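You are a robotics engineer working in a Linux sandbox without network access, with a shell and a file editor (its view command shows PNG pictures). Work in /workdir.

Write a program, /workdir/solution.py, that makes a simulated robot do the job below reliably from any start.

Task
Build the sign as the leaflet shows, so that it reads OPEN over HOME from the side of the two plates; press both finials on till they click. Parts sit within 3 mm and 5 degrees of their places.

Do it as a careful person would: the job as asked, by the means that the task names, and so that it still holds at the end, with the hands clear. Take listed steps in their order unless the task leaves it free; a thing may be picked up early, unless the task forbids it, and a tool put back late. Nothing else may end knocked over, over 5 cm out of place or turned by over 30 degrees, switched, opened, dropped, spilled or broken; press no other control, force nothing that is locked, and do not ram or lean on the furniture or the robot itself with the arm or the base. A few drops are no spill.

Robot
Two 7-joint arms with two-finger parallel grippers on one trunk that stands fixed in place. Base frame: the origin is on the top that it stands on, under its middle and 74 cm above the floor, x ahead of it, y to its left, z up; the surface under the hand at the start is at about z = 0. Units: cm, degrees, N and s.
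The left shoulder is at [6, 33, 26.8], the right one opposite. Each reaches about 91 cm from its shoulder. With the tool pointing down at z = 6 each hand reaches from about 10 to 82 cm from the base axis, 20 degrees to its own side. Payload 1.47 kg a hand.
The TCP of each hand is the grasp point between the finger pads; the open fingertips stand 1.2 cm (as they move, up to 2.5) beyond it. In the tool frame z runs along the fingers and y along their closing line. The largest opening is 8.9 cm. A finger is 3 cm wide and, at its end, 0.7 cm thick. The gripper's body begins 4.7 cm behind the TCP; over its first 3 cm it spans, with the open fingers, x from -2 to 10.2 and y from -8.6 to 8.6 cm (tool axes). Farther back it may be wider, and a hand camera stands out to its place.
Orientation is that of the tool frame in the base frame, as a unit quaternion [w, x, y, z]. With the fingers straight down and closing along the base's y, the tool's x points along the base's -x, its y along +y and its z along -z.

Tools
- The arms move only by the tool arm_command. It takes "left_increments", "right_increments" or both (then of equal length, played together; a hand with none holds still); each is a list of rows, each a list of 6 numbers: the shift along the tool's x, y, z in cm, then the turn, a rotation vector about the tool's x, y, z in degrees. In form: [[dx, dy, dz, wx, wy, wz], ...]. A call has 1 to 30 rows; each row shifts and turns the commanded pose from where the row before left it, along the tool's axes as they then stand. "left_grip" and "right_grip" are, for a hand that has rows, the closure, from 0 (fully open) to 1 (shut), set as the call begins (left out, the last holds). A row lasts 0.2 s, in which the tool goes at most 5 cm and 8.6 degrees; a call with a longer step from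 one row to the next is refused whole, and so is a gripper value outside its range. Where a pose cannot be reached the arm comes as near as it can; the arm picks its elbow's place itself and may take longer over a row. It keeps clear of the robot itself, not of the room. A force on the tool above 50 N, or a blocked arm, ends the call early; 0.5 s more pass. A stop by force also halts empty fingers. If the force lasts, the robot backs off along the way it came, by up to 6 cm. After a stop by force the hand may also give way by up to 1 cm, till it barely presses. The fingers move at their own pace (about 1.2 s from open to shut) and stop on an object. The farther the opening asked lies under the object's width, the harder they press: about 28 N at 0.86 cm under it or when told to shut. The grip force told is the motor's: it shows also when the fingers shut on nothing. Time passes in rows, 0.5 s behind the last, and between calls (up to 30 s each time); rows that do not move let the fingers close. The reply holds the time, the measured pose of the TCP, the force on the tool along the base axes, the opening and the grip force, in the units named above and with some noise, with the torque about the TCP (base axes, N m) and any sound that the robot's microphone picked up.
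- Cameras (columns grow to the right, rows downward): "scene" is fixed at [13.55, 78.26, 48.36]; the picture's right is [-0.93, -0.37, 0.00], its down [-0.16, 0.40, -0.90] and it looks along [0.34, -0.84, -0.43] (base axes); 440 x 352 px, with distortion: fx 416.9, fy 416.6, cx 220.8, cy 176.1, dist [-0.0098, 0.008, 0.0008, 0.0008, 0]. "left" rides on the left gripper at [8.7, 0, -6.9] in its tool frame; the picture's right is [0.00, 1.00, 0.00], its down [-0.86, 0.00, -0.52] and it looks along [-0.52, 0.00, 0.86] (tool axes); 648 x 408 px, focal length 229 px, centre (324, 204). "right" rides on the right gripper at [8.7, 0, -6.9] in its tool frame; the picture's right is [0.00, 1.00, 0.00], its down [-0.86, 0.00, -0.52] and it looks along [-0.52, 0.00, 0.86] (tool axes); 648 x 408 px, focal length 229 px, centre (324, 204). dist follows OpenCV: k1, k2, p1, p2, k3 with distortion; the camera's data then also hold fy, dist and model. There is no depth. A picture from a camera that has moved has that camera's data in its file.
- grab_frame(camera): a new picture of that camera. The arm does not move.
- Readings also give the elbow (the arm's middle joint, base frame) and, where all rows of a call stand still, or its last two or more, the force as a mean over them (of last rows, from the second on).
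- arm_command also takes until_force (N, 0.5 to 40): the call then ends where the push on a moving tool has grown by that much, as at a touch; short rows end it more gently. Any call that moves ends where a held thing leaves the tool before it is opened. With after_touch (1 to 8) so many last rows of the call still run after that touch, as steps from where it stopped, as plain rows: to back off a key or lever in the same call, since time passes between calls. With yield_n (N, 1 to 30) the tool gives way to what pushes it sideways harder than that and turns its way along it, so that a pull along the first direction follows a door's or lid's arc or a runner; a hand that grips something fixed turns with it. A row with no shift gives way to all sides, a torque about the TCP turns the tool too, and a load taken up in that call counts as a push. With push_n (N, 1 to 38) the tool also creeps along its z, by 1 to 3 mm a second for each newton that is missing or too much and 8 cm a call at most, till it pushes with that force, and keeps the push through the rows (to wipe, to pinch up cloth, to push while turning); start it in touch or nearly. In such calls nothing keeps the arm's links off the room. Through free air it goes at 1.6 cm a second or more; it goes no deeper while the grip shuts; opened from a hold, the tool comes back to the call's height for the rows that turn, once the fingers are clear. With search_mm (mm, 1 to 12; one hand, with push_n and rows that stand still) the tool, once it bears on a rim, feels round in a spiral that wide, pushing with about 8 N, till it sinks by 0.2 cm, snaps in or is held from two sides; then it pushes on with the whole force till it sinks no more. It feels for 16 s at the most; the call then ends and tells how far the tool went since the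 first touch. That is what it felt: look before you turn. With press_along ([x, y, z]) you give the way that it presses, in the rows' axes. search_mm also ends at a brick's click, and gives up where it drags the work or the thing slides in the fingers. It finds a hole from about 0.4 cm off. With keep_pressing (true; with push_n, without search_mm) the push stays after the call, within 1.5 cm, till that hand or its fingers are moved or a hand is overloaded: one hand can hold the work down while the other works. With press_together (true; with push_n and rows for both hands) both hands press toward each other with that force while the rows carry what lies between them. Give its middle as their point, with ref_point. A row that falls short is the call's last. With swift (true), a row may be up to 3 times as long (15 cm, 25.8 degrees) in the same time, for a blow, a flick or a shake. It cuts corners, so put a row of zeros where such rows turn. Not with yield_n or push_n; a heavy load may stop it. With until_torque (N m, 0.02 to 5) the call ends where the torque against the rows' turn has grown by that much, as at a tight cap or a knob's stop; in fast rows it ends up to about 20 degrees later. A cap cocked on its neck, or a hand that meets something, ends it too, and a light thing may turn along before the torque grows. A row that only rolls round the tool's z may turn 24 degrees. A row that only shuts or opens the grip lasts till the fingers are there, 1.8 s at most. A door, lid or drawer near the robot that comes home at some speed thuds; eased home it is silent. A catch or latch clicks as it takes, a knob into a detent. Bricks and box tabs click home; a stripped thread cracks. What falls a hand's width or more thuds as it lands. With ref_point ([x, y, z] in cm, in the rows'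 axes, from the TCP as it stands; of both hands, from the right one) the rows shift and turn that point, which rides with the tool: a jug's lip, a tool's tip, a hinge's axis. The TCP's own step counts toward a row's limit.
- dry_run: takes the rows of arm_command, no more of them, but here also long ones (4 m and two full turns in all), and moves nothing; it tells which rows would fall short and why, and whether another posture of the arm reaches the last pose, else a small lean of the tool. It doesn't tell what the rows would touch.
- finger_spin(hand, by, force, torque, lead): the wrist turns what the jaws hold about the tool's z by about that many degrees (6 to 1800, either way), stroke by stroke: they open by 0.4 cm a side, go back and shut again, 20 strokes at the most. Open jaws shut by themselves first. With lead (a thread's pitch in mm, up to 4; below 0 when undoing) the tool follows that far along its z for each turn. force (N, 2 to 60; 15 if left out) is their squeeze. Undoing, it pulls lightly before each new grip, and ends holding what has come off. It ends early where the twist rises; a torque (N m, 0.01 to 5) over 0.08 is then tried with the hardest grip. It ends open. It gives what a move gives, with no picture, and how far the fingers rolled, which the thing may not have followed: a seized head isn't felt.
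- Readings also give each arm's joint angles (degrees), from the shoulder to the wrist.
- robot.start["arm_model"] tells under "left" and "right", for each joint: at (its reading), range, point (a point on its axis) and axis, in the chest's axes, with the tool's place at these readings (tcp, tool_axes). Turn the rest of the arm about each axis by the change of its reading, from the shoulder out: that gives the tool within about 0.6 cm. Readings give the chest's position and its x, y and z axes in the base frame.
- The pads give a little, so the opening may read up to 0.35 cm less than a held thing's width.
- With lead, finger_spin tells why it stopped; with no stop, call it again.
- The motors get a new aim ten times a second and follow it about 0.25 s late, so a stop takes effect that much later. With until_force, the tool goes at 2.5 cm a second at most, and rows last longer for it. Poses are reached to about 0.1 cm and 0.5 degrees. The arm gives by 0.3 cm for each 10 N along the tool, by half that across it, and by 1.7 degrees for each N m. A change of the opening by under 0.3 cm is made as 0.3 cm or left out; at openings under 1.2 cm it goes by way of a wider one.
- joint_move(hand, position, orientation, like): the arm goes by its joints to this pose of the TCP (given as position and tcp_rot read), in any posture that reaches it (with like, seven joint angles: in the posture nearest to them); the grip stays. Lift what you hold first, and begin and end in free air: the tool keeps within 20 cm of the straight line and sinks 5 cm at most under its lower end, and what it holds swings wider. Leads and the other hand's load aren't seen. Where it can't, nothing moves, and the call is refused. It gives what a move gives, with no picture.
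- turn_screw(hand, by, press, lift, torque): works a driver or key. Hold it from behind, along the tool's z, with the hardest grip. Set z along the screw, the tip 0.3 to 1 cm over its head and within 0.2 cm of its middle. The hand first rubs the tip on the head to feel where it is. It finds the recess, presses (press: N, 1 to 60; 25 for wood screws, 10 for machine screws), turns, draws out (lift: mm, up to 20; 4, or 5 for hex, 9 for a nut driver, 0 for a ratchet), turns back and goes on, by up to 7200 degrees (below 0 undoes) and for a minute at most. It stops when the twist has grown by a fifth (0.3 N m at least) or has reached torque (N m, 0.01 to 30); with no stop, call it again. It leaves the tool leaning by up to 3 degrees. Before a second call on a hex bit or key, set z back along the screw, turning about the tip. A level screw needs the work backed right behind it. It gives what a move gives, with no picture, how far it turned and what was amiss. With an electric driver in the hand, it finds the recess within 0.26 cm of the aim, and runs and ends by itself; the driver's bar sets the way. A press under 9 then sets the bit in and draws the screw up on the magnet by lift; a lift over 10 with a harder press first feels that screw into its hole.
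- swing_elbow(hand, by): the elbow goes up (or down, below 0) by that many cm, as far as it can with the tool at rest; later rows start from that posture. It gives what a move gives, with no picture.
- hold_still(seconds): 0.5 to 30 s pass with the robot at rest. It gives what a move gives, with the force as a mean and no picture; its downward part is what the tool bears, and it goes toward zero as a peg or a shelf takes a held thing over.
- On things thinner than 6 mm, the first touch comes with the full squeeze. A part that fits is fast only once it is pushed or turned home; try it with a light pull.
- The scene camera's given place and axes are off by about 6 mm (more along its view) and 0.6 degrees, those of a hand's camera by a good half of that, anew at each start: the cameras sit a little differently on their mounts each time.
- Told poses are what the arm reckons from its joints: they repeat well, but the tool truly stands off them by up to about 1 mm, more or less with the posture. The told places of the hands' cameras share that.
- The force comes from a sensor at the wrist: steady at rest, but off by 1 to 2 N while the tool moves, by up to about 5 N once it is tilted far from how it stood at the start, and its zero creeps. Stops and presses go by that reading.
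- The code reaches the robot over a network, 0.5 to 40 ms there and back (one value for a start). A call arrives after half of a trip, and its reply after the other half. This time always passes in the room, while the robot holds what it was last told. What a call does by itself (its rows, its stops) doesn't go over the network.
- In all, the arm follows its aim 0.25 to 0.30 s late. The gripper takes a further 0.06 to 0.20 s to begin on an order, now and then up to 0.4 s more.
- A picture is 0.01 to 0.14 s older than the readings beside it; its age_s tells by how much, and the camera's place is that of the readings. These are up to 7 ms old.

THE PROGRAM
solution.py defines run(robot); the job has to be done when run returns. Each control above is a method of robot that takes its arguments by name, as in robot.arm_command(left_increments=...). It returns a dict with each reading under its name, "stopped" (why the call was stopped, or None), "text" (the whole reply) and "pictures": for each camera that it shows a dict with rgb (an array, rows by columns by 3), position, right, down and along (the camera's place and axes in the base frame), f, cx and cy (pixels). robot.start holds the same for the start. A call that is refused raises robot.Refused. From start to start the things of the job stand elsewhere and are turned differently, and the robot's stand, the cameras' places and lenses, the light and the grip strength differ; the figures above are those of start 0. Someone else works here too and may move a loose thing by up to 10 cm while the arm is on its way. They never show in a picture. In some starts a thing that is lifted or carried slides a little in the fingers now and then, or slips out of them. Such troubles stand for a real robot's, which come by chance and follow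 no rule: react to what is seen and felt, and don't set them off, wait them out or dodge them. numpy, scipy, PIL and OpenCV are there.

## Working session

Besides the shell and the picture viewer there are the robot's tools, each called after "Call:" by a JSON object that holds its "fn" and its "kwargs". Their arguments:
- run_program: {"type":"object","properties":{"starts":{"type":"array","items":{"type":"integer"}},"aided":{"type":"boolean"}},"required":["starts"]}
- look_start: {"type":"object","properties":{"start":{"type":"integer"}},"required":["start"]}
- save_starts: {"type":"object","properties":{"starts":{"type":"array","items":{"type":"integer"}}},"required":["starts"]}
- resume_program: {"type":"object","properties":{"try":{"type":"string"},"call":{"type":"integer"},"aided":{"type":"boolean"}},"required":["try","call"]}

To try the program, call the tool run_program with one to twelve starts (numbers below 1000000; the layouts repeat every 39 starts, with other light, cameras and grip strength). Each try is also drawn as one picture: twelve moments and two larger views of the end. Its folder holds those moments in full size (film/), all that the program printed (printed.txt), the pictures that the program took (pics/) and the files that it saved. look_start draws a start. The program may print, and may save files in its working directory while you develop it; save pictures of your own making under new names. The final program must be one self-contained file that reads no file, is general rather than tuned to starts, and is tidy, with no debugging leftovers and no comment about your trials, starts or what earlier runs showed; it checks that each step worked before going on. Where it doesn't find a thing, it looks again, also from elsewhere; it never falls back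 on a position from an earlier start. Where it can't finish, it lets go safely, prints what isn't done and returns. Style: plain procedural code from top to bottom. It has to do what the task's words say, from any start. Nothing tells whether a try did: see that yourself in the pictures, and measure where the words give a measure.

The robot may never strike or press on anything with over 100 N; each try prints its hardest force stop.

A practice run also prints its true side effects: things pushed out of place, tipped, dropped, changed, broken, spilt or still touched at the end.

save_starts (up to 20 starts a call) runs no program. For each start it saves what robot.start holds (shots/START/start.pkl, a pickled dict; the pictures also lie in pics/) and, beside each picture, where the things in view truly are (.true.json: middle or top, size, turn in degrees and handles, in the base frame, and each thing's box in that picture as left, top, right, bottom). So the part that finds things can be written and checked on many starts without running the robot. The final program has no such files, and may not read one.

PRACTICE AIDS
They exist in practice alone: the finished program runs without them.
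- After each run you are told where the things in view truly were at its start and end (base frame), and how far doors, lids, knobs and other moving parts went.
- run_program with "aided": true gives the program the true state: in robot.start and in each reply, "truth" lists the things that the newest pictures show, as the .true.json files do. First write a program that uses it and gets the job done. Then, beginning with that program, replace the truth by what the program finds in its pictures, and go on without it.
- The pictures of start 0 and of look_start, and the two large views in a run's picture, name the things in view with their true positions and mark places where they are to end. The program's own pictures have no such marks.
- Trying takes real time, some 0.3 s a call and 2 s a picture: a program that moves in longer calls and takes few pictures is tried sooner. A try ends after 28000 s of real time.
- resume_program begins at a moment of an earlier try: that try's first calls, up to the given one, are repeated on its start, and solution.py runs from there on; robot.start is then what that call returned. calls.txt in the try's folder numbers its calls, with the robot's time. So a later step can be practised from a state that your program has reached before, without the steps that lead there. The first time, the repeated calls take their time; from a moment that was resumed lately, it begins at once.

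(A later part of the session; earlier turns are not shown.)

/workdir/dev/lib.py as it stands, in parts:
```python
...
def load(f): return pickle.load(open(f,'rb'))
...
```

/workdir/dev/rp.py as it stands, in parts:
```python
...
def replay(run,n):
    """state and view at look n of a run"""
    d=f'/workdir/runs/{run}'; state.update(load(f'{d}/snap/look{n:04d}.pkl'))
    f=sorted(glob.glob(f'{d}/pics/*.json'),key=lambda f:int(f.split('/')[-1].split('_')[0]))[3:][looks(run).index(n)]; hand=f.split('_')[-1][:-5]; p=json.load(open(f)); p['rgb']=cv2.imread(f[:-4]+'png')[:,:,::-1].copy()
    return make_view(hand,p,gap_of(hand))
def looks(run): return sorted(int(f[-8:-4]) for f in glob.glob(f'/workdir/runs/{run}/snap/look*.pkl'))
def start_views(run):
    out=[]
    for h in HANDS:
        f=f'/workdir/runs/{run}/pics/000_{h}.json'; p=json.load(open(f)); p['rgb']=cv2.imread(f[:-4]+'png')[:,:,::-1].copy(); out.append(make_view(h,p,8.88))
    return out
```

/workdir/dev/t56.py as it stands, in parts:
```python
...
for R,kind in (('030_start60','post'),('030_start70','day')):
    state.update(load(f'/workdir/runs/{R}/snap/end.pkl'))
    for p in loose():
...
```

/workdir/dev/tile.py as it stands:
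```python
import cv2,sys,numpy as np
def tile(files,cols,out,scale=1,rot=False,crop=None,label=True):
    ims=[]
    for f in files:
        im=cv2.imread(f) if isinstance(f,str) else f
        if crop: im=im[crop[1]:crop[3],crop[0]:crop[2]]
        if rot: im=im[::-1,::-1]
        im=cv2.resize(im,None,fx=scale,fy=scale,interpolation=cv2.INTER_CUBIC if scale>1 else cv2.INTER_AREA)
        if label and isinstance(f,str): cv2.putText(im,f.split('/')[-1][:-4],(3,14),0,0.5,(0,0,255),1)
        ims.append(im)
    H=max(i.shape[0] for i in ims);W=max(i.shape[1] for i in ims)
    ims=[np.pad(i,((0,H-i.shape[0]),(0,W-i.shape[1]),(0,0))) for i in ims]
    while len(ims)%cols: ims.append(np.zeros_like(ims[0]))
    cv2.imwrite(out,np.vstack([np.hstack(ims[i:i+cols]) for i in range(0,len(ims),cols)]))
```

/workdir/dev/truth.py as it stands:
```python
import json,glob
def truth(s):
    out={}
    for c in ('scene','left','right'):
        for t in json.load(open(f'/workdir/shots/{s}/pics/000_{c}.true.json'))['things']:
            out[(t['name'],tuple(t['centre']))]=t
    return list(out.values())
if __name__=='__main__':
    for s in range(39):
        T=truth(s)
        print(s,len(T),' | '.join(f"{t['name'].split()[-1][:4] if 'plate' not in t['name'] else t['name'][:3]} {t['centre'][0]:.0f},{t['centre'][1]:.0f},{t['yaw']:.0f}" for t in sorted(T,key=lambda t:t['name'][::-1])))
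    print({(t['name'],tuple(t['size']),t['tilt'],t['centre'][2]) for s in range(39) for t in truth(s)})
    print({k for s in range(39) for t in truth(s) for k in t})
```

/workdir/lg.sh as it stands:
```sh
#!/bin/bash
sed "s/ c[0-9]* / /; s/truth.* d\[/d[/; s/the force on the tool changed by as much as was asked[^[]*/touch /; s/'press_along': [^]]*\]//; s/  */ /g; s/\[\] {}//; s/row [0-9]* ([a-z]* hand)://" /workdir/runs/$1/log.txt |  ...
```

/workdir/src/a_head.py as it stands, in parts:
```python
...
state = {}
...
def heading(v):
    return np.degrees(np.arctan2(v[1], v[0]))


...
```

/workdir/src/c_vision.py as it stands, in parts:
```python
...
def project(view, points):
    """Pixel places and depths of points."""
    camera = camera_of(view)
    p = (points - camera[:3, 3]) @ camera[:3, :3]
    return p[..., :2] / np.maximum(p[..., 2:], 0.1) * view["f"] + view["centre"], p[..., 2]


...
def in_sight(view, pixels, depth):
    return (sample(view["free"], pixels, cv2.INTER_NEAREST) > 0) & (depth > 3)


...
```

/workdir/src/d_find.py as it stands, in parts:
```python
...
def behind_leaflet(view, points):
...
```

```bash
cd /workdir; cat src/e_arm.py src/f_move.py
```

```text
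# ---------------------------------------------------------------- arm kinematics

def other(hand):
    return HANDS[1 - HANDS.index(hand)]


def joints(hand):
    return np.array(state["reading"][hand + "_joint angles"], float)


def tool(hand):
    w, x, y, z = state["reading"][hand + "_tcp_rot"]
    T = shift(*state["reading"][hand + "_position"])
    T[:3, :3] = Rotation.from_quat([x, y, z, w]).as_matrix()
    return moved(T, state["bias"][hand])


def gap_of(hand):
    return state["reading"][hand + "_finger_gap"]


def chain(hand, q):
    """Joint points, joint axes and tool poses for rows of joint angles."""
    model = state["arm_model"][hand]
    angles = np.radians(np.atleast_2d(q) - model["at"])
    R, t = np.tile(np.eye(3), (len(angles), 1, 1)), np.tile(state["chest"], (len(angles), 1))
    points, axes = [], []
    for angle, axis, point in zip(angles.T, unit(np.array(model["axis"])), np.array(model["point"])):
        points.append(R @ point + t)
        axes.append(R @ axis)
        K = np.cross(np.eye(3), axis)
        R = R @ (np.eye(3) + np.sin(angle)[:, None, None] * K + (1 - np.cos(angle))[:, None, None] * (K @ K))
        t = points[-1] - R @ point
    T = np.tile(np.eye(4), (len(angles), 1, 1))
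    T[:, :3, :3], T[:, :3, 3] = R @ np.array(model["tool_axes"]).T, R @ model["tcp"] + t
    return np.stack(points, 1), np.stack(axes, 1), T


def converge(hand, goals, q, free=(1, 1, 1, 1, 1, 1, 1), rounds=14):
    """Damped least squares from q to the goal poses; gives the angles and which arrived."""
    q = np.array(np.atleast_2d(q), float)
    for _ in range(rounds):
        points, axes, T = chain(hand, q)
        miss = goals[..., :3, :3] @ T[:, :3, :3].transpose(0, 2, 1)
        spin = np.stack([miss[:, 2, 1] - miss[:, 1, 2], miss[:, 0, 2] - miss[:, 2, 0],
                         miss[:, 1, 0] - miss[:, 0, 1]], 1) / 2
        angle = np.arctan2(length(spin), (np.trace(miss, axis1=1, axis2=2) - 1) / 2)
        error = np.c_[(goals[..., :3, 3] - T[:, :3, 3]) / 30, unit(spin) * angle[:, None]]
        J = np.concatenate([np.cross(axes, T[:, None, :3, 3] - points) / 30, axes], 2) * np.array(free)[:, None]
        step = (J @ np.linalg.solve(J.transpose(0, 2, 1) @ J + 2e-3 * np.eye(6), error[..., None]))[..., 0]
        q += np.degrees(step * np.minimum(1, 0.5 / (abs(step).max(1, keepdims=True) + 1e-9)))
    return q, length(error) < 2e-3


def awkwardness(hand, q):
    """A cost of postures: low with the elbow up and the joints far from their ends."""
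    low, high = np.array(state["arm_model"][hand]["range"]).T
    room = np.minimum(q - low, high - q)
    cost = (abs(q[:, 2]) / 60 + abs(q[:, 4]) / 200 + np.clip(1 - room / 22, 0, 1).sum(1) * 2
            + np.clip(1 - q[:, 5] / 20, 0, 1.5) + np.clip(-q[:, 1] - 60, 0, 99) / 15)
    return np.where((room > (8, 8, 8, 5, 8, 8, 9)).all(1), cost, np.inf)


def postures(hand, goals):
    """For each goal pose, several postures that reach it and their costs (inf where none does)."""
    offset = goals[:, :3, 3] - state["chest"] - state["arm_model"][hand]["point"][0]
    base = heading(offset.T) * state["arm_model"][hand]["axis"][0][2]
    seeds = np.array([(-swivel, -10, swivel, 125, wrist, 60, 0) for swivel in (0, -30, 30)
                      for wrist in (0, -75, 75)], float)
    q = np.tile(seeds, (len(goals), 1))
    q[:, 0] += np.repeat(base, len(seeds))
    goals = np.repeat(goals, len(seeds), 0)
    q, arrived = converge(hand, goals, q, (1, 1, 0, 1, 1, 1, 1), 26)
    q[:, 6] = (q[:, 6] + 180) % 360 - 180
    cost = np.where(arrived, awkwardness(hand, q), np.inf)
    return q.reshape(-1, len(seeds), 7), cost.reshape(-1, len(seeds))


# ---------------------------------------------------------------- clearance
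# An obstacle is a box with rounded edges: (pose of its middle, half sizes, radius).

def block(frame, xs, ys, zs, radius=0.0):
    low, high = np.array([xs, ys, zs], float).T
    return frame @ shift(*(low + high) / 2), (high - low) / 2, radius


TABLE = block(np.eye(4), (-100, 200), (-200, 200), (-50, 0))


def distances(points, obstacles):
    """From each point to the nearest obstacle."""
    nearest = np.full(points.shape[:-1], 30.0)
    flat = points.reshape(-1, 3)
    low, high = flat.min(0), flat.max(0)
    for pose, half, radius in obstacles:
        centre, extent = pose[:3, 3], abs(pose[:3, :3]) @ half + radius + 12
        if (centre + extent > low).all() and (centre - extent < high).all():
            d = abs((flat - centre) @ pose[:3, :3]) - half
            beyond = np.maximum(d, 0)
            d = np.sqrt(np.einsum("ij,ij->i", beyond, beyond)) + np.minimum(np.maximum(np.maximum(
                d[:, 0], d[:, 1]), d[:, 2]), 0)
            nearest = np.minimum(nearest, d.reshape(nearest.shape) - radius)
    return nearest


def fill(hulls, spacing):
    """Points that span convex pieces."""
    points = list(hulls)
    for hull in hulls:
        a, b = (hull[i] for i in np.triu_indices(len(hull), 1))
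        steps = np.linspace(0, 1, int(length(a - b).max() / spacing) + 2)[:, None, None]
        points.append((a + steps * (b - a)).reshape(-1, 3))
    points = np.concatenate(points)
    return points[np.unique(np.round(points / spacing * 1.2), axis=0, return_index=True)[1]]


@lru_cache(None)
def hand_points(gap):
    """Points of the whole hand in tool axes, and the room that each should keep."""
    body, *fingers = gripper_hulls(gap)
    near = np.r_[np.concatenate(fingers), fill(fingers, 0.9)]
    far = [body, np.r_[corners((-3, 3), (-5, 5), (-9,)), corners((-3.5, 3.5), (-4, 4), (-15,))],
           corners((-5.6, -3), (-1.8, 1.8), (-8.1, -11.9)), corners((7.3, 10.4), (-1.4, 1.4), (-6.5, -9.7)),
           np.array([(3.5, 0, -12.5), (8, 0, -9.5)])]
    far = np.r_[np.concatenate(far), fill(far, 1.8)]
    points = np.r_[near, far]
    return points, np.interp(-points[:, 2], (2, 5, 7), (0.0, 0.1, 0.5))


def arm_balls(hand, q):
    """Middles and radii of balls that cover the arm from the shoulder to the flange."""
    points, axes, T = chain(hand, q)
    shoulder, upper, elbow, wrist, flange = (points[:, j] for j in (0, 2, 3, 4, 6))
    side, back = axes[:, 1], -T[:, :3, 2]
    balls = [(shoulder, 5.5), (shoulder + 6.5 * side, 5.5), (0.7 * shoulder + 0.3 * upper + 6 * side, 5.5),
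             (0.5 * shoulder + 0.5 * upper + 2 * side, 5.5), (0.25 * shoulder + 0.75 * upper, 5.5), (elbow, 9)]
    balls += [(elbow + k * (wrist - elbow), radius) for k, radius in ((0.3, 7.5), (0.55, 6), (0.8, 6), (1, 6))]
    balls += [(flange + k * back, 4.3) for k in (10, 6, 2)]
    return np.stack([middle for middle, _ in balls], 1), np.array([radius for _, radius in balls])


def robot_obstacles():
    """The camera mast between the arms, and the arms' columns."""
    origin = np.eye(4)
    found = [block(origin, (-1.5, 1.5), (-1.5, 1.5), (0, 5.5), 3), block(origin, (-11, 8.5), (-2.8, 2.8), (8, 12)),
             block(shift(z=10) @ turn(y=-12), (-2, 2), (-1.8, 1.8), (0, 70))]
    for hand in HANDS:
        foot = shift(*state["arm_model"][hand]["point"][0][:2])
        found += [block(foot, (0, 0), (0, 0), (0, 24), 4.7), block(foot, (-4.6, 4.6), (-4.6, 4.6), (0, 0), 1.2),
                  block(foot, (-8.5, -4), (-2.5, 2.5), (2, 6))]
    return found


def idle_obstacles(hand, q):
    middles, radii = arm_balls(hand, q)
    T = chain(hand, q)[2][0]
    return ([(shift(*middle), np.zeros(3), radius) for middle, radius in zip(middles[0], radii)]
            + [block(T, (-5.6, 10.4), (-8.6, 8.6), (-15, 2.5))])


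def reserved_for(hand, alone=False):
    """The wide berth that the robot gives to the hand's own column and to the other arm."""
    column = block(shift(*state["arm_model"][hand]["point"][0][:2]), (0, 0), (0, 0), (12, 24), 9.0)
    idle = idle_obstacles(other(hand), PARK if alone else joints(other(hand)))
    return [column] + [(pose, half, radius + (9 if i < 2 else 4)) for i, (pose, half, radius) in enumerate(idle)]


def room_obstacles():
    """The leaflet, the wall behind it, and the space left to other people's things on both sides."""
    leaflet, (right, left) = state["leaflet"], state["sides"]
    if leaflet is None:
        return [block(np.eye(4), (20, 150), (-150, 150), (0, 26))]
    square = shift(*leaflet[:2, 3])
    return [block(leaflet @ turn(x=-LEAFLET_LEAN), (-21.3, 21.3), (-0.3, 12), (-8, LEAFLET_FACE)),
            block(square, (21, 60), (-150, 150), (0, 150)),
            block(square, (-40, 21), (-150, right), (0, 17)), block(square, (-12, 21), (-150, -64), (0, 36)),
            block(square, (-29, 21), (left, 150), (0, 7.5)), block(square, (-32, 21), (70, 150), (0, 30)),
            block(square, (0, 21), (51, 150), (0, 38))]


def part_obstacles(kind, pose):
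    width, depth, height = SIZE[kind]
    if kind == "finial":
        return [block(pose, (0, 0), (0, 0), (1.0, BALL[2]), BALL_RADIUS + 0.1)]
    if kind in GLYPHS:
        return [block(pose, (-2.2, 2.2), (-0.9, 0.9), (0, FOOT)), block(pose, (-2.1, 2.1), (-0.7, 0.7), (0, height))]
    return [block(pose, (-width / 2, width / 2), (-depth / 2, depth / 2), (0, height))]


def obstacles_for(hand, but=None, alone=False):
    """All that this hand has to keep clear of, save the table and the part but."""
    found = room_obstacles() + robot_obstacles()
    found += idle_obstacles(other(hand), PARK if alone else joints(other(hand)))
    for part in state["parts"]:
        if part is not but and part["pose"] is not None:
            found += part_obstacles(part["kind"], part["pose"])
    return found


@lru_cache(None)
def part_points(kind):
    width, depth, height = SIZE[kind]
    return fill([corners((-width / 2, width / 2), (-depth / 2, depth / 2), (0, height))], 1.2)


def placed(poses, points):
    return points @ poses[:, :3, :3].transpose(0, 2, 1) + poses[:, None, :3, 3]


def hand_room(poses, gap, obstacles):
    points, margins = hand_points(round(gap, 1))
    return (distances(placed(poses, points), obstacles) - margins).min(1)


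def arm_room(hand, q, gap, obstacles):
    """The least room of the arm's links to the obstacles, and of the hand to its own upper arm."""
    middles, radii = arm_balls(hand, q)
    room = (distances(middles[:, 4:], obstacles) - radii[4:]).min(1)
    points = placed(chain(hand, q)[2], hand_points(round(gap, 1))[0][::5])
    points = np.concatenate([points, middles[:, 9:]], 1)
    own = length(points[:, :, None] - middles[:, None, :4]) - radii[:4]
    own[:, -4:] -= radii[9:, None]
    return np.minimum(room, own.min((1, 2)))


def berth(hand, q, gap, reserved):
    """How far postures keep out of the reserved space."""
    middles, radii = arm_balls(hand, q)
    return np.minimum(hand_room(chain(hand, q)[2], gap, reserved),
                      (distances(middles[:, 6:], reserved[1:]) - radii[6:]).min(1))


def doubt(hand, q, gap):
    """A cost of postures that the robot may refuse, or with the wrist where it didn't get to."""
    cost = 2 * np.clip(1 - berth(hand, q, gap, reserved_for(hand, alone=True)), 0, None)
    for which, posture in state["missed"]:
        cost += 20 * (which == hand) * (length(chain(hand, q)[0][:, 4] - chain(hand, posture)[0][0, 4]) < 4.5)
    return cost

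# ---------------------------------------------------------------- moving

PARK = np.array([-50.0, -35, 0, 120, 0, 95, -40])
FULL_GAP = 8.88


def call(control, **arguments):
    state["reading"] = getattr(state["robot"], control)(**arguments)
    state["clicks"] += any(sound in str(state["reading"].get("heard")) for sound in ("snap", "click"))
    return state["reading"]


def closure(gap):
    return float(np.interp(gap, (0, 1.81, 3.59, 5.27, FULL_GAP), (1, 0.8, 0.6, 0.4, 0)))


def rows_between(start, end, step, swing=8.0):
    """Rows that lead the tool along the straight line from one pose to another."""
    way, spin = end[:3, 3] - start[:3, 3], rotvec(inv(start) @ end)
    n = max(1, int(np.ceil(max(length(way) / step, length(spin) / swing))))
    return [[*map(float, (start @ turn(*spin * i / n))[:3, :3].T @ way / n), *map(float, spin / n)]
            for i in range(n)]


def play(hand, rows, gap=None, **options):
    """Plays rows; tells whether they all ran."""
    if gap is not None:
        options[hand + "_grip"] = closure(gap)
    for i in range(0, len(rows), 30):
        if call("arm_command", **{hand + "_increments": rows[i:i + 30]}, **options)["stopped"]:
            return False
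    return True


def near(a, b, distance, angle):
    return length(a[:3, 3] - b[:3, 3]) < distance and length(rotvec(inv(a) @ b)) < angle


def glide(hand, goal, step=3.0, gap=None, **options):
    """Moves the tool straight to a pose; tells whether it got there. Rows count from the pose
    that was last commanded, where that is known."""
    aimed = moved(state["aimed"][hand], state["bias"][hand])
    ran = play(hand, rows_between(aimed if near(aimed, tool(hand), 0.15, 0.7) else tool(hand), goal, step), gap, **options)
    state["aimed"][hand] = moved(goal if ran else tool(hand), -state["bias"][hand])
    return ran and near(tool(hand), goal, 0.5, 2.5)


def set_gap(hand, gap):
    if abs(gap_of(hand) - gap) > 0.2:
        play(hand, [[0.0] * 6], gap)


def room_at(hand, q, obstacles):
    """The room, up to 3 cm, that the arm and its load have in these postures."""
    poses, gap, load = chain(hand, q)[2], gap_of(hand), state["load"]
    room = np.minimum(arm_room(hand, q, gap, obstacles), 3.0)
    close = distances(placed(poses, hand_points(round(gap, 1))[0][::12]), obstacles).min(1) < 7
    if close.any():
        room[close] = np.minimum(room[close], hand_room(poses[close], gap, obstacles))
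    if load and load["hand"] == hand:
        room = np.minimum(room, distances(placed(poses @ load["pose"], part_points(load["kind"])), obstacles).min(1))
    return room


def risk(hand, a, b, obstacles):
    """A cost of the straight line in joint space between two postures: inf where something is in the way."""
    count = int(abs(b - a)[:6].max() / 1.8 + abs(b - a)[6] / 8) + 4
    shares = np.sin(np.linspace(0, np.pi / 2, count)) ** 2
    q, gone = a + np.outer(shares, b - a), shares * abs(b - a)[:6].max()
    room = room_at(hand, q, obstacles)
    if room.min() < min(0.3, room[0] - 0.05, room[-1] - 0.05):
        return np.inf
    spare = berth(hand, q[np.r_[0:count:3, -1]], gap_of(hand), reserved_for(hand))
    wanted = np.minimum(np.minimum(room[0] + gone / 10, room[-1] + (gone[-1] - gone) / 10), 2.8)
    return 8 * max(0, (wanted - room).max() - 0.3) + 3 * max(0, min(0, spare[0], spare[-1]) - spare.min() - 0.5)


def stepping_stones(hand, ends, obstacles):
    """Free postures above and on the robot's side of two others, and some high up between them."""
    stones = []
    for q, pose in zip(ends, chain(hand, ends)[2]):
        inward = unit((state["arm_model"][hand]["point"][0] - pose[:3, 3]) * (1, 1, 0))
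        shifts = [max(height - pose[2, 3], 5) * UP + way * inward for height in (22, 29, 37) for way in (0, 10, 20)]
        shifts += [3 * UP, 6 * UP, 10 * UP, 3 * UP + 10 * inward, 3 * UP - 7 * pose[:3, 2]]
        found, arrived = converge(hand, np.array([moved(pose, by) for by in shifts]), np.tile(q, (len(shifts), 1)))
        stones += [*found[arrived], np.r_[q[0], PARK[1:6], q[6]], np.r_[q[0], -10, 0, 115, 0, 75, q[6]]]
    pairs = np.array(stones)[state["dice"].integers(len(stones), size=(2, 16))]
    stones = np.r_[stones, pairs.mean(0) + state["dice"].normal(size=(16, 7)) * (15, 15, 10, 20, 20, 25, 40)]
    stones = stones[~np.tril(abs(stones[:, None] - stones).max(2) < 5, -1).any(1)]
    return stones[np.isfinite(awkwardness(hand, stones)) & (room_at(hand, stones, obstacles) > 2)
                  & (berth(hand, stones, gap_of(hand), reserved_for(hand)) > -1)]


def route(hand, end, refused):
    """The best postures by which to go to another, or None: high up with an empty hand, low with a
    load. Ways are checked as they are needed."""
    obstacles, ends = obstacles_for(hand) + [TABLE], np.array([joints(hand), end])
    stones = np.r_[ends, stepping_stones(hand, ends, obstacles)]
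    costs = (abs(stones[:, None] - stones) / (45, 45, 45, 45, 60, 60, 90)).max(2) + 0.3
    heights = chain(hand, stones)[2][:, 2, 3]
    dislike = np.maximum(heights - 14, 0) / 6 if state["load"] else np.maximum(30 - heights, 0) / 15
    costs *= 1 + np.maximum(dislike[:, None], dislike)
    checked = np.zeros(costs.shape, bool)
    for posture in refused:
        costs[0, abs(stones - posture).max(1) < 12] = np.inf
    while True:
        total, before = shortest_path(np.where(checked | (checked.sum() < 400), costs, np.inf), indices=0,
                                      return_predecessors=True)
        if not np.isfinite(total[1]):
            return None
        path = [1]
        while path[0]:
            path.insert(0, before[path[0]])
        unchecked = [(a, b) for a, b in zip(path, path[1:]) if not checked[a, b]]
        if not unchecked:
            return stones[path[1:]]
        for a, b in unchecked:
            extra = risk(hand, stones[a], stones[b], obstacles)
            costs[a, b], checked[a, b] = costs[a, b] + extra, True
            if extra > 1:
                break


def straight(hand, a, b):
    """Whether the tool goes fairly straight along a line in joint space."""
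    path = chain(hand, np.linspace(a, b, 11))[2][:, :3, 3]
    chord = np.linspace(path[0], path[-1], 11)
    return length(path - chord).max() < 14 and path[:, 2].min() > min(path[0, 2], path[-1, 2]) - 3.5


def joint_move(hand, q):
    """Asks for a move to a posture; tells whether the robot took it on."""
    pose = chain(hand, q)[2][0]
    x, y, z, w = Rotation.from_matrix(pose[:3, :3]).as_quat().tolist()
    try:
        call("joint_move", hand=hand, position=pose[:3, 3].tolist(), orientation=[w, x, y, z], like=q.tolist())
    except state["robot"].Refused:
        return False
    state["aimed"][hand] = pose
    return True


def trace(hand, q):
    """Leads the tool by rows along the path that a line in joint space gives it."""
    poses = chain(hand, np.linspace(joints(hand), q, int(abs(q - joints(hand)).max() / 6) + 2))[2]
    play(hand, [row for a, b in zip(poses, poses[1:]) for row in rows_between(a, b, 4.0)])
    state["aimed"][hand] = poses[-1]


def follow(hand, q):
    """Goes to a posture along the straight line in joint space, in legs as long as the robot takes.
    Tells whether it arrived, or gives None if a move was stopped."""
    for _ in range(7):
        start = joints(hand)
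        legs = [start + share * (q - start) for share in (1, 0.6, 0.35, 0.2, 0.1, 0.05)]
        legs = [leg for leg in legs if straight(hand, start, leg)]
        leg = next((leg for leg in legs[:3] if joint_move(hand, leg)), None)
        if leg is None:
            trace(hand, leg := legs[0])
        if state["reading"]["stopped"]:
            return None
        points, _, poses = chain(hand, [q, leg, joints(hand)])
        if length(points[1] - points[2]).max() > 9 or not near(poses[1], poses[2], 2, 6):
            return False
        if near(poses[0], poses[1], 0.01, 0.1):
            return True
    return False


def travel(hand, q):
    """Takes the arm to a posture through free air; tells whether it arrived."""
    if not state["load"] and room_at(hand, joints(hand)[None], obstacles_for(hand) + [TABLE])[0] < 0.5:
        withdraw(hand)
    refused = []
    while len(refused) < 3 and (stones := route(hand, q, refused)) is not None:
        for stone in stones:
            arrived = abs(stone - joints(hand)).max() < 0.5 or follow(hand, stone)
            if not arrived:
                break
        if arrived is not False:
            return bool(arrived)
        refused.append(stone)
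    state["missed"].append((hand, q))
    return False


def parked(hand):
    return abs(joints(hand) - PARK)[:6].max() < 10


def park(hand):
    return parked(hand) or travel(hand, np.r_[PARK[:6], joints(hand)[6]])


def go_to(hand, q, gap):
    """Parks the other arm and takes this one to a posture, with its fingers at this opening."""
    if not park(other(hand)):
        return False
    set_gap(hand, gap)
    return travel(hand, q)


def withdraw(hand, distance=7.0):
    """Draws the hand out from among the parts by the freest straight way."""
    start, obstacles, choices = tool(hand), obstacles_for(hand) + [TABLE], []
    for share in np.linspace(0, 1, 5):
        out = unit(share * UP - (1 - share) * start[:3, 2]) * distance
        poses = np.array([moved(start, k * out) for k in (0.1, 0.2, 0.35, 0.5, 0.75, 1)])
        q, arrived = converge(hand, poses, np.tile(joints(hand), (len(poses), 1)))
        room = np.minimum(hand_room(poses, gap_of(hand), obstacles), arm_room(hand, q, gap_of(hand), obstacles))
        choices.append((min(room.min(), 0.3) * 10 + room[-1] - 5 * (~arrived).sum(), poses[-1]))
    return glide(hand, max(choices, key=lambda choice: choice[0])[1], 1.5)


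def look(hand):
    view = make_view(hand, state["robot"].grab_frame(camera=hand)["pictures"][hand], gap_of(hand))
    state["bias"][hand] = state["bias"][hand] + view["tool"][:3, 3] - tool(hand)[:3, 3]
    return view


def viewpoint(point, azimuth, height, lean, turns):
    """The hand and posture from which a camera best sees a point from about this side."""
    options = np.array([(a, b, c) for a in turns for b in (0, 15, 30) for c in (0, 7, 14)], float)
    goals = np.array([shift(*point) @ turn(z=azimuth + a) @ turn(y=-lean - b) @ shift(z=height + c) @ DOWN
                      for a, b, c in options])
    penalties = np.c_[abs((options[:, 0] + 90) % 180 - 90), options[:, 1:]] @ (1 / 40, 1 / 20, 1 / 7)
    best = None, None, np.inf
    for hand in HANDS:
        obstacles = obstacles_for(hand, alone=True)
        blocking = [box for box in obstacles if distances(point[None], [box])[0] > 0.2]
        blocked = hidden((goals @ MOUNT)[:, :3, 3], point, blocking)
        room = np.where(hand_room(goals, FULL_GAP, obstacles + [TABLE]) > 2, 0, np.inf)
        q, cost = postures(hand, goals)
        q, cost = q.reshape(-1, 7), (cost + (penalties + 3 * blocked + room)[:, None]).ravel()
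        q, cost = q[np.argsort(cost)[:60]], np.sort(cost)[:60]
        cost += np.where(arm_room(hand, q, FULL_GAP, obstacles + [TABLE]) > 2, 0, np.inf)
        cost += doubt(hand, q, FULL_GAP) + 0.5 * ((hand == "left") != (point[1] > 0))
        if cost.min() < best[2]:
            best = hand, q[cost.argmin()], cost.min()
    return best[:2]


def visit(viewpoints):
    """Takes a picture from each of the viewpoints that can be reached."""
    views = []
    for hand in sorted(HANDS, key=parked):
        stops = [q for which, q in viewpoints if which == hand]
        while stops:
            if go_to(hand, stops.pop(np.argmin([abs(q - joints(hand)).max() for q in stops])), FULL_GAP):
                views.append(look(hand))
    return views
```

```bash
cd /workdir; cat dev/hooks.py; cat dev/rp.py dev/ed.py; cat dev/t47.py
```

```text
# ================================================================ DEV HOOKS
import pickle, time, os, traceback
np.set_printoptions(legacy="1.25", precision=2, suppress=True, linewidth=220)
_log = open("log.txt", "w")
_n = [0]; _calls = []
def L(*a):
    print(_n[0], f"t{state['reading']['clock']:.0f} c{time.process_time():.0f}", *a, file=_log, flush=True)
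def _f(T): return f"{T[:3,3]}{rotvec(T).round(1)}"
class _R:
    def __init__(s, r): s._r = r; s.start = r.start; s.Refused = r.Refused
    def __getattr__(s, k):
        f = getattr(s._r, k)
        def g(**a):
            try: r = f(**a)
            except s.Refused as e:
                L("REFUSED", k, e); raise
            _n[0] += 1
            if state["reading"]["clock"] > CAP: raise TimeoutError("cap")
            if k != "dry_run": _calls.append((k, a, {x: y for x, y in r.items() if x not in ("pictures", "text", "truth")}, {c: {x: y for x, y in p.items() if x != "rgb"} for c, p in r.get("pictures", {}).items()}))
            if k == "dry_run": return r
            if "truth" in r: state["truth"] = r["truth"]
            if k != "grab_frame":
                h = a.get("hand") or ("left" if "left_increments" in a else "right")
                extra = [x for x in r["text"].split("\n") if any(w in x.lower() for w in ("sound", "click", "thud", "felt", "search", "slid", "heard"))]
                keys = {x: y for x, y in r.items() if x not in s.start and x not in ("pictures", "text", "truth", "stopped") and "mean force" not in x and "joints allow" not in x}
                if r["stopped"] or extra or keys or "until_force" in a or "push_n" in a:
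                    L("   ", k, h[0], {x: y for x, y in a.items() if "incr" not in x and x not in ("position", "orientation", "like", "hand")}, "stop:", r["stopped"] and r["stopped"][11:90], r[h + "_position"], "F", r[h + "_contact_force"], *(["M", r[h + "_moment"]] if state["load"] and state["load"]["kind"] == "rail" else []), "gap", r[h + "_finger_gap"], extra, keys)
                open("texts.txt", "a").write(f"#{_n[0]} {k}\n{r['text']}\n")
            return r
        return g
def _wrap(name, show):
    f = globals()[name]
    def g(*a, **k):
        r = f(*a, **k)
        try:
            m = show(r, *a, **k)
            if m is not None: L(name, m)
        except Exception: L(name, "LOGERR", traceback.format_exc()[-300:])
        return r
    globals()[name] = g
def _snap(name):
    pickle.dump({k: v for k, v in state.items() if k not in ("robot", "truth")} | {"reading": {k: v for k, v in state["reading"].items() if k not in ("pictures", "truth")}}, open(name, "wb"))
os.makedirs("snap", exist_ok=True)
def _near(p):
    T = state.get("truth")
    if not T: return ""
    t = min(T, key=lambda t: length(np.array(t["centre"]) - p))
    return f"truth {t['name'][-8:]} d{np.array(t['centre']) - p} yaw {t['yaw']} tilt {t['tilt']}"
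_wrap("look", lambda r, hand: (state.update(tr=state.get("truth")), _seen.extend(state.get("truth") or []), _snap(f"snap/look{_n[0]:04d}.pkl"))[2])
_seen = []
DROP, CAP = 0, 1450
_rng = np.random.default_rng()
_take = take
def take(part, plan):
    r = _take(part, plan)
    if r and not part.get("dropped") and _rng.random() < (DROP.get(part["kind"], DROP.get(COLOUR[part["kind"]], 0)) if DROP else 0):
        part["dropped"] = True; h = plan["hand"]
        glide(h, moved(tool(h), UP * _rng.uniform(0, 5)) @ turn(*_rng.normal(size=3) * 5), 1.5)
        set_gap(h, plan["width"] + 1); play(h, [[0.0] * 6], 0); L("DROPPED", part["kind"]); _seen.clear()
    return r
SEATDROP = 0
_bring = bring
def bring(goals, rise):
    r = _bring(goals, rise); ld = state["load"]; part = ld["part"]
    if r is not None and rise != 4 and not part.get("dropped") and _rng.random() < (SEATDROP.get(part["kind"], SEATDROP.get(COLOUR[part["kind"]], 0)) if SEATDROP else 0):
        part["dropped"] = True; h = ld["hand"]
        glide(h, moved(tool(h), np.array([_rng.uniform(-1.5, 0), _rng.uniform(-2, 2), 1])) @ turn(*_rng.normal(size=3) * 4), 1.5)
        set_gap(h, ld["width"] + 1); play(h, [[0.0] * 6], 0); L("DROPPED at seat", part["kind"]); _seen.clear()
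        return None
    return r
def _off(p):
    if not _seen: return ""
    c = middle_of(p["kind"], p["pose"])[:3, 3]
    t = min(_seen[::-1], key=lambda t: length(np.array(t["centre"]) - c))
    return f"<{t['name'][-5:]} {length(np.array(t['centre']) - c):.1f} tilt {t['tilt']}>"
_wrap("find_plinth", lambda r, v: (r, state["parts"][0]["pose"] is not None and _f(state["parts"][0]["pose"])))
_wrap("calibrate", lambda r, v: _f(state["parts"][0]["pose"]) + " ".join(_f(state["camera_error"][h]) for h in HANDS))
_wrap("locate", lambda r, parts, views, rests: None if not parts else f"{len(views)}v m{rests} " + " ".join(p["kind"] + (" MISSING" if p["pose"] is None else f"{p['pose'][:3,3].round(1)}{rotvec(p['pose']).round(0) if rests else ''}{p['excess'] + LEAST_MATCH[COLOUR[p['kind']]]:.2f}/{p['lead']:.0f}" + (_off(p) if rests else "")) for p in parts))
_wrap("plan_carry", lambda r, part, *a: part["kind"] + (" none" if r is None else f" {r['hand']} cost {r['cost']:.1f} grip {_f(r['grip'])} out {r['out']}"))
_wrap("trace", lambda r, hand, q: f"{hand} {q} -> {joints(hand)}")
_wrap("stopovers", lambda r, part, rest, *a: f"up {rest[2,:3].round()} {len(r[0])} {r[1]:.1f}")
_wrap("print_side", lambda r, *a: f"{r:.3f}")
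_wrap("travel", lambda r, hand, q: None if r else f"FAILED {hand} {joints(hand)} -> {q}")
_wrap("still_there", lambda r, part, view: f"{r} {part['kind']} {refit(part, view)[1] * LEAST_MATCH[COLOUR[part['kind']]]:.2f} {part['pose'][:3,3]} " + _near(middle_of(part["kind"], part["pose"])[:3, 3]))
_wrap("vanished", lambda r, part, view: None if not r else f"{part['kind']} {refit(part, view)[1]:.2f} {part['pose'][:3,3]} " + _near(middle_of(part["kind"], part["pose"])[:3, 3]))
_see_held = see_held
def see_held(view):
    ld = state["load"]; old = ld["pose"]; _see_held(view); r = ld["pose"]
    L("see_held", f"{crosswise_share(ld and view, ld['kind'], view['tool'] @ r):.2f} moved {(r[:3,3] - old[:3,3])}{rotvec(r @ inv(old)).round(1)} " + ("" if near(r, old, 0.25, 2.5) else "SLID ") + _near(middle_of(ld['kind'], view['tool'] @ r)[:3, 3]))
_wrap("see_sign", lambda r, view, cover: f"{state['dbg'][0] / (state['dbg'][1] + 1e-6):.2f} of {state['dbg'][1]:.0f} " + ("NONE" if r is None else _f(inv(state["parts"][0]["pose"]) @ r @ state["parts"][0]["pose"])))
_wrap("sits", lambda r, part, base, seat, view: f"{r} {part['kind']} " + (f"{state['dbg'][0]:.2f} {_f(state['dbg'][1])} " if np.ndim(state['dbg'][1]) else "") + _near(middle_of(part["kind"], base["pose"] @ seat)[:3, 3]))
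#_wrap("aim", lambda r, base, entry, *a: None if r is None else f"miss {tool(state['load']['hand'])[:3,3] - r[:3,3]} {rotvec(tool(state['load']['hand']) @ inv(r))}")
_wrap("above", lambda r, hand, goal: f"{tool(hand)[:3,3] - goal[:3,3]}")
for _name in ("take", "move_over", "clear_round", "confirm", "press", "drag"): _wrap(_name, lambda r, part, *a: f"{part['kind']} {r}")
for _name in ("put_down", "feel_in", "feel_onto_pins", "feel_into_groove", "note_touch", "give_up_load", "find_sign"): _wrap(_name, lambda r, *a: f"{r}")
_wrap("shut_in_by", lambda r, *a: [p["kind"] for p in r] or None)
_wrap("holding", lambda r: None if r else f"LOST {state['load']['kind']} gap {gap_of(state['load']['hand'])} at {tool(state['load']['hand'])[:3,3]}")
_wrap("find_again", lambda r, parts, near, fallen: f"{[p['kind'] for p in parts]} {r} near {near} fallen {fallen}")
_build = build
_step = [0]
def build(step):
    _step[0] += 1
    if _step[0] < FIRST: return True
    if _step[0] > LAST: return False
    _snap(f"snap/step{_step[0]:02d}.pkl"); L("=== STEP", _step[0], step["kind"])
    return _build(step)
_run = run
FIRST, LAST, RESUME, FIX = 1, 99, None, False
def run(robot):
    global leaflet_steps, survey
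    if RESUME:
        _steps = leaflet_steps
        def leaflet_steps():
            if _n[0] == 0:
                old = pickle.loads(RESUME); _n[0] = RESUME_CALL
                state.update({k: v for k, v in old.items() if k != "reading"})
            return _steps()
        survey = lambda: True
    try: _run(_R(robot))
    except Exception: print(traceback.format_exc()[-900:])
    L("END"); _snap("snap/end.pkl"); pickle.dump(_calls, open("calls.pkl", "wb"))
from tp import *
def replay(run,n):
    """state and view at look n of a run"""
    d=f'/workdir/runs/{run}'; state.update(load(f'{d}/snap/look{n:04d}.pkl'))
    f=sorted(glob.glob(f'{d}/pics/*.json'),key=lambda f:int(f.split('/')[-1].split('_')[0]))[3:][looks(run).index(n)]; hand=f.split('_')[-1][:-5]; p=json.load(open(f)); p['rgb']=cv2.imread(f[:-4]+'png')[:,:,::-1].copy()
    return make_view(hand,p,gap_of(hand))
def looks(run): return sorted(int(f[-8:-4]) for f in glob.glob(f'/workdir/runs/{run}/snap/look*.pkl'))
def start_views(run):
    out=[]
    for h in HANDS:
        f=f'/workdir/runs/{run}/pics/000_{h}.json'; p=json.load(open(f)); p['rgb']=cv2.imread(f[:-4]+'png')[:,:,::-1].copy(); out.append(make_view(h,p,8.88))
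    return out
def sub(f,a,b):
    f='/workdir/'+f; s=open(f).read(); assert s.count(a)==1,(f,a,s.count(a)); open(f,'w').write(s.replace(a,b))
def func(f,name,new):
    """replace a top-level function"""
    import re
    f='/workdir/'+f; s=open(f).read(); m=re.search(r'^def '+name+r'\(.*?(?=^\S|\Z)',s,re.S|re.M); assert m,name
    old=m.group(0); tail=old[len(old.rstrip('\n')):]
    open(f,'w').write(s[:m.start()]+(new.strip('\n')+tail if new else '')+s[m.end():])
# replay all finds after drops of some runs
from rp import *
import re
for R in sys.argv[1:]:
    log=open(f'/workdir/runs/{R}/log.txt').read().split('\n')
    for i,l in enumerate(log):
        if 'DROPPED' not in l: continue
        if len(l.split()[-1])>1: continue
        n0=int(l.split()[0]); kind=l.split()[-1]
        loc=[int(x.split()[0]) for x in log[i:] if ' locate ' in x][:2]
        spot=np.array([float(x) for x in re.search(r'at \[(.*?)\]',next(x for x in log[i:] if 'LOST' in x)).group(1).split()])
        o=f'{R} {n0} {kind}'
        for n1 in loc:
            ns=[n for n in looks(R) if n0<n<=n1]; V=[replay(R,n) for n in ns]
            T=[t for n in ns for t in load(f'/workdir/runs/{R}/snap/look{n:04d}.pkl')['tr'] or []]
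            replay(R,ns[0]); p=next(p for p in lost() if p['kind']==kind); p['traces']=[spot]; t=time.time()
            r=locate([p],V,FALLEN)
            o+=f' | {len(V)}v '+('none' if not r else f"{p['excess']+LEAST_MATCH[COLOUR[kind]]:.2f}/{p['lead']:.0f} up{p['pose'][2,:3].round()} off {min(length(np.array(x['centre'])-middle_of(kind,p['pose'])[:3,3]) for x in T):.1f}")+f' {time.time()-t:.0f}s'
        print(o,flush=True)
```

```bash
cd /workdir; cat runs/032_start73/log.txt | cut -c1-220; ls runs/032_start73 runs/032_start73/snap; cat dev/tp.py; cat dev/t57.py; cat dev/lib.py | head -60
```

```text
0 t0 c6 find_plinth (True, '[40.6  -3.96 -0.  ][ -0.   -0.  -84.8]')
28 t46 c18 find_sign True
28 t46 c20 END
runs/032_start73:
calls.pkl
calls.txt
film
film.png
log.txt
pics
printed.txt
snap
solution.py
texts.txt

runs/032_start73/snap:
end.pkl
look0004.pkl
look0006.pkl
look0008.pkl
look0010.pkl
look0012.pkl
look0014.pkl
look0018.pkl
look0020.pkl
look0022.pkl
look0024.pkl
look0026.pkl
look0028.pkl
from lib import *
from truth import truth
from sv import views_of
def lying(c,yaw,back,tilt=90):
    return shift(*c)@turn(z=yaw)@turn(y=-tilt)@shift(z=-back)@turn(z=180)
def pose_of(t,letter=None):
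    n=t['name'];c=t['centre'];flat=shift(c[0],c[1],0)@turn(z=t['yaw'])
    if n=='sign plinth': return 'plinth',flat
    if n=='letter rail': return 'rail',flat
    if n=='day plate': return 'day',flat
    if n=='time plate': return 'time',flat
    if n=='sign post': return 'post',lying(c,t['yaw'],6.5)
    if n=='ball finial': return 'finial',lying([c[0],c[1],1.32],t['yaw'],1.7,85)
    if n=='sign leaflet': return 'leaflet',flat@shift(y=-9.65)
    if n=='block letter': return letter,flat
def layout(s):
    s%=39
    lists=[json.load(open(f'/workdir/shots/{s}/pics/000_{c}.true.json'))['things'] for c in ('scene','left','right')]
    lists+=[load(f) for f in glob.glob(f'/workdir/runs/010_start{s}/truth*.pkl')]
    L=[[t for t in l if t['name']=='block letter'] for l in lists]
    best=max(L,key=len); seen={}
    for l in lists:
        for t in l: seen[(t['name'],tuple(t['centre']))]=t
    extra=[t for t in seen.values() if t['name']=='block letter' and t['centre'] not in [b['centre'] for b in best]]
    out=[pose_of(t) for t in seen.values() if t['name']!='block letter' and pose_of(t)]
    letters=best+extra; names='HOMEOPEN'
    if s==7: letters=best[:2]+extra+best[2:] if False else letters
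    return out+[pose_of(t,k) for t,k in zip(letters,names)],len(best)
if __name__=='__main__':
    print([(s,len(layout(s)[0]),layout(s)[1]) for s in range(39) if layout(s)[1]!=8 or len(layout(s)[0])!=16])
# replay the survey's finding on a run's pictures
import rp; from rp import *
import resource
R=sys.argv[1]; A=looks(R); first=int([l for l in open(f'/workdir/runs/{R}/log.txt') if '=== STEP 1 ' in l][0].split()[0])
ref=load(f'/workdir/runs/{R}/snap/step01.pkl')
vs=[replay(R,n) for n in A if n<=first]; state.update(load(f'/workdir/runs/{R}/snap/step01.pkl')); vs=start_views(R)+vs
state['camera_error']={h:np.eye(4) for h in HANDS}
for p in state['parts'][1:]: p['pose']=None
import lib; lib.visit=lambda v:[]; lib.close_up=lambda p:None; t=time.time()
calibrate(vs); identify(vs,AS_LAID)
print(len(vs),time.time()-t,[ (p['kind'],None if p['pose'] is None else round(min(length(p['pose'][:3,3]-q['pose'][:3,3]) for q in ref['parts'] if q['kind']==p['kind']),2)) for p in state['parts']])
print([ (state['camera_error'][h]-ref['camera_error'][h])[:3,3] for h in HANDS], resource.getrusage(0).ru_maxrss/1024)
import glob,pickle,sys,json,time
sys.path.insert(0,'/workdir/dev')
for f in sorted(glob.glob('/workdir/src/*.py')): exec(compile(open(f).read(),f,'exec'),globals())
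from tile import tile
np.set_printoptions(legacy="1.25",precision=3,suppress=True,linewidth=200)
def load(f): return pickle.load(open(f,'rb'))
def reset(): state['missed']=[]; state['dice']=np.random.default_rng(0); state['sides']=[-44,46]; state['bias']={h:np.zeros(3) for h in HANDS}; state['leaflet']=None; state['camera_error']={h:np.eye(4) for h in HANDS}
reset()
def pview(f,hand):
    p=load(f); return make_view(hand,p,p['read'][hand+'_finger_gap'] if 'read' in p else 8.88)
def draw(view,items,scale=2,crop=None,mask=False,half=60):
    im=cv2.resize(np.ascontiguousarray(view['rgb'][:,:,::-1]),None,fx=scale,fy=scale,interpolation=cv2.INTER_CUBIC)
    if mask: im[cv2.resize(view['free'],None,fx=scale,fy=scale,interpolation=0)==0,2]=120
    for kind,T in items:
        P,D=outline(kind,apply(inv(T),camera_of(view)[:3,3])); px,d=project(view,apply(T,P))
        for u in px[(d>3)&(abs(px).max(1)<2000)]: cv2.circle(im,tuple(np.int32(np.round((u+.5)*scale-.5))),0 if scale<3 else 1,(0,0,255) if kind!='day' else (0,255,255),-1)
    if crop is not None:
        c=np.int32(project(view,np.array(crop))[0]*scale); im=np.pad(im,((600,600),(600,600),(0,0))); c=np.clip(c,0,[648*scale,408*scale])+600; h=half*scale
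        im=im[c[1]-h:c[1]+h,c[0]-h:c[0]+h]
    return im
class Fake:
    class Refused(Exception): pass
    def __init__(s,n): s.start=load(f'/workdir/shots/{n}/start.pkl'); s.r=dict(s.start); s.n=0; s.t=0; s.r['truth']=[]
    def joint_move(s,hand,position,orientation,like):
        s.r=dict(s.r); s.t+=1+abs(np.array(like)-s.r[hand+'_joint angles']).max()/45; s.r[hand+'_joint angles']=like; s.r[hand+'_position']=position; s.r[hand+'_tcp_rot']=orientation; s.n+=1; return s.r
    def grab_frame(s,camera): return s.start
```

View /workdir/runs/032_start73/film.png

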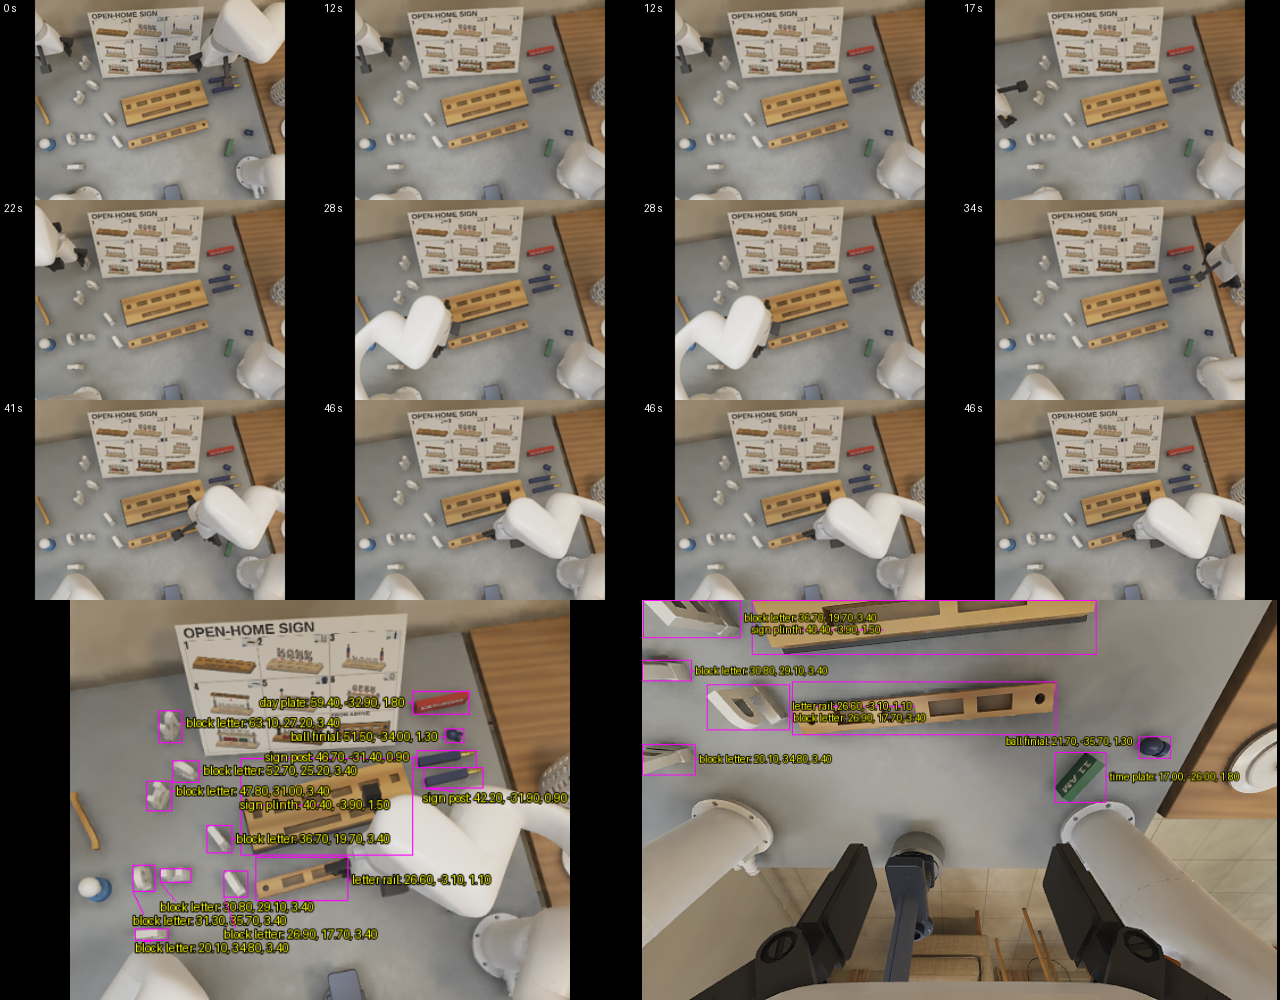

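```bash
cd /workdir/dev; export OMP_NUM_THREADS=1 OPENBLAS_NUM_THREADS=1; cat > t60.py <<'E'
from rp import *
R='032_start73'; A=looks(R)
vs=[replay(R,n) for n in A]; vs=start_views(R)+vs
print(state['parts'][0]['pose'][:3,3],state['leaflet'][:3,3],heading(state['leaflet'][:3,0]))
e=load(f'/workdir/runs/{R}/snap/end.pkl'); print(e['parts'][0]['pose'],e['camera_error'])
p=e['parts'][0]['pose'][:3,3]+(16,0,3)
for v in vs: print(in_sight(v,*project(v,p[None]))[0],behind_leaflet(v,p))
print([ (t['name'],t['centre'],t['yaw']) for t in load(f'/workdir/runs/{R}/snap/look0004.pkl')['tr'] if 'leaf' in t['name'] or 'plinth' in t['name']])
E
python3 t60.py
```

```text
[40.6   -3.957 -0.   ] [54.338 -0.078  0.   ] -96.44931292393834
[[ 0.095  0.996 -0.    40.385]
 [-0.996  0.095  0.    -3.83 ]
 [ 0.     0.     1.    -0.   ]
 [ 0.     0.     0.     1.   ]] {'left': array([[ 1.   ,  0.003,  0.004, -0.139],
       [-0.003,  1.   , -0.004,  0.085],
       [-0.004,  0.004,  1.   ,  0.348],
       [ 0.   ,  0.   ,  0.   ,  1.   ]]), 'right': array([[ 1.   ,  0.003,  0.004, -0.094],
       [-0.003,  1.   , -0.003,  0.014],
       [-0.004,  0.003,  1.   , -0.171],
       [ 0.   ,  0.   ,  0.   ,  1.   ]])}
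True True
True True
False True
False True
True True
True True
False True
True True
False True
True True
False True
True True
False True
False True
[('sign plinth', [40.4, -3.9, 1.5], -85.0)]
```

```bash
cd /workdir; ./lg.sh 032_start77 210 | awk '$1>=440 && $1<=548' | cut -c1-230
```

```text
442 t848 still_there True day 0.89 [ 14.35 -14.38 0. ] d[ 0.15 -0.12 -0. ] yaw 137.0 tilt 0
444 t849 still_there True day 0.87 [ 14.37 -14.41 0. ] d[ 0.13 -0.09 -0. ] yaw 137.0 tilt 0
446 t851 still_there True day 0.88 [ 14.36 -14.38 0. ] d[ 0.14 -0.12 -0. ] yaw 137.0 tilt 0
449 t855 see_held 0.87 moved [-0.05 0.01 0.06][ 0.2 -0.5 0.3] d[0.03 0.03 0.02] yaw 137.0 tilt 1
449 t855 take day True
453 t860 DROPPED at seat day
453 t860 holding LOST day gap 0.0 at [31.08 3.88 11.93]
453 t860 holding LOST day gap 0.0 at [31.08 3.88 11.93]
453 t860 holding LOST day gap 0.0 at [31.08 3.88 11.93]
468 t890 locate 4v m1 day MISSING
468 t890 locate 4v m2 day[36.8 3.8 3.8][ 74. -68. -64.]0.44/1<plate 0.1 tilt 90>
472 t924 locate 5v m2 day[36.8 3.8 3.8][-69. -76. 71.]0.45/1<plate 0.1 tilt 90>
502 t987 locate 17v m1 day MISSING
502 t987 locate 17v m2 day[36.8 3.8 3.8][-69. -76. 71.]0.45/1<plate 0.1 tilt 90>
506 t1017 locate 18v m2 day[36.7 3.8 3.7][ 70. -64. -66.]0.51/3<plate 0.1 tilt 90>
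506 t1017 print_side -0.607
506 t1017 find_again ['day'] True near [31.08 3.88 11.93] fallen 1
506 t1017 give_up_load None
506 t1017 plan_carry day none
506 t1017 stopovers up [0. 0. 1.] 24 1.1
506 t1017 plan_carry day none
506 t1017 plan_carry day none
506 t1017 move_over day False
506 t1017 clear_round day False
510 t1052 arm_command l {'until_force': 3} stop: None [34.23, 3.74, 8.38] F [0.2, -0.3, 0.2] gap 0.0 
511 t1054 arm_command l {'until_force': 3} stop:  touch [34.2, 3.74, 7.4] F [0.2, 0.0, 0.2] gap 0.0 [] {'stopped in row 10 (left hand)': "the force on the tool changed by as much as was asked; the commanded pos
512 t1056 arm_command l {'push_n': 5, } stop: None [24.16, 3.83, 3.49] F [0.5, 0.0, -0.2] gap 0.0 
522 t1076 locate 4v m1 day MISSING
522 t1076 locate 4v m2 day[33.1 3.5 3.7][64. 71. 75.]0.53/1<plate 0.1 tilt 90>
526 t1107 locate 5v m2 day[33.2 3.5 3.6][-69. 62. -67.]0.52/0<plate 0.1 tilt 90>
526 t1107 print_side 0.614
526 t1107 find_again ['day'] True near [24.95 3.67 4.64] fallen 1
526 t1107 drag day True
526 t1107 plan_carry day none
526 t1107 stopovers up [0. 0. 1.] 24 1.1
526 t1107 plan_carry day none
526 t1107 plan_carry day none
526 t1107 move_over day False
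526 t1107 clear_round day False
529 t1140 arm_command l {'until_force': 3} stop: None [34.17, 3.73, 8.41] F [0.7, -0.1, 0.0] gap 0.0 
530 t1142 arm_command l {'until_force': 3} stop:  touch [34.18, 3.76, 7.42] F [-0.1, 0.3, 0.5] gap 0.0 [] {'stopped in row 9 (left hand)': "the force on the tool changed by as much as was asked; the commanded p
531 t1145 arm_command l {'push_n': 5, } stop: None [24.18, 3.76, 3.45] F [0.3, -0.1, 0.1] gap 0.0 
541 t1164 locate 4v m1 day MISSING
541 t1164 locate 4v m2 day[33.1 3.5 3.7][-69. 63. -66.]0.56/1<plate 0.1 tilt 90>
548 t1204 locate 5v m2 day[33.1 3.5 3.6][-69. 62. -66.]0.56/1<plate 0.1 tilt 90>
548 t1204 print_side 0.619
548 t1204 find_again ['day'] True near [24.94 3.65 4.72] fallen 1
548 t1204 drag day True
548 t1204 plan_carry day none
548 t1204 stopovers up [0. 0. 1.] 24 1.1
548 t1204 plan_carry day none
548 t1204 plan_carry day none
548 t1204 move_over day False
548 t1204 clear_round day False
```

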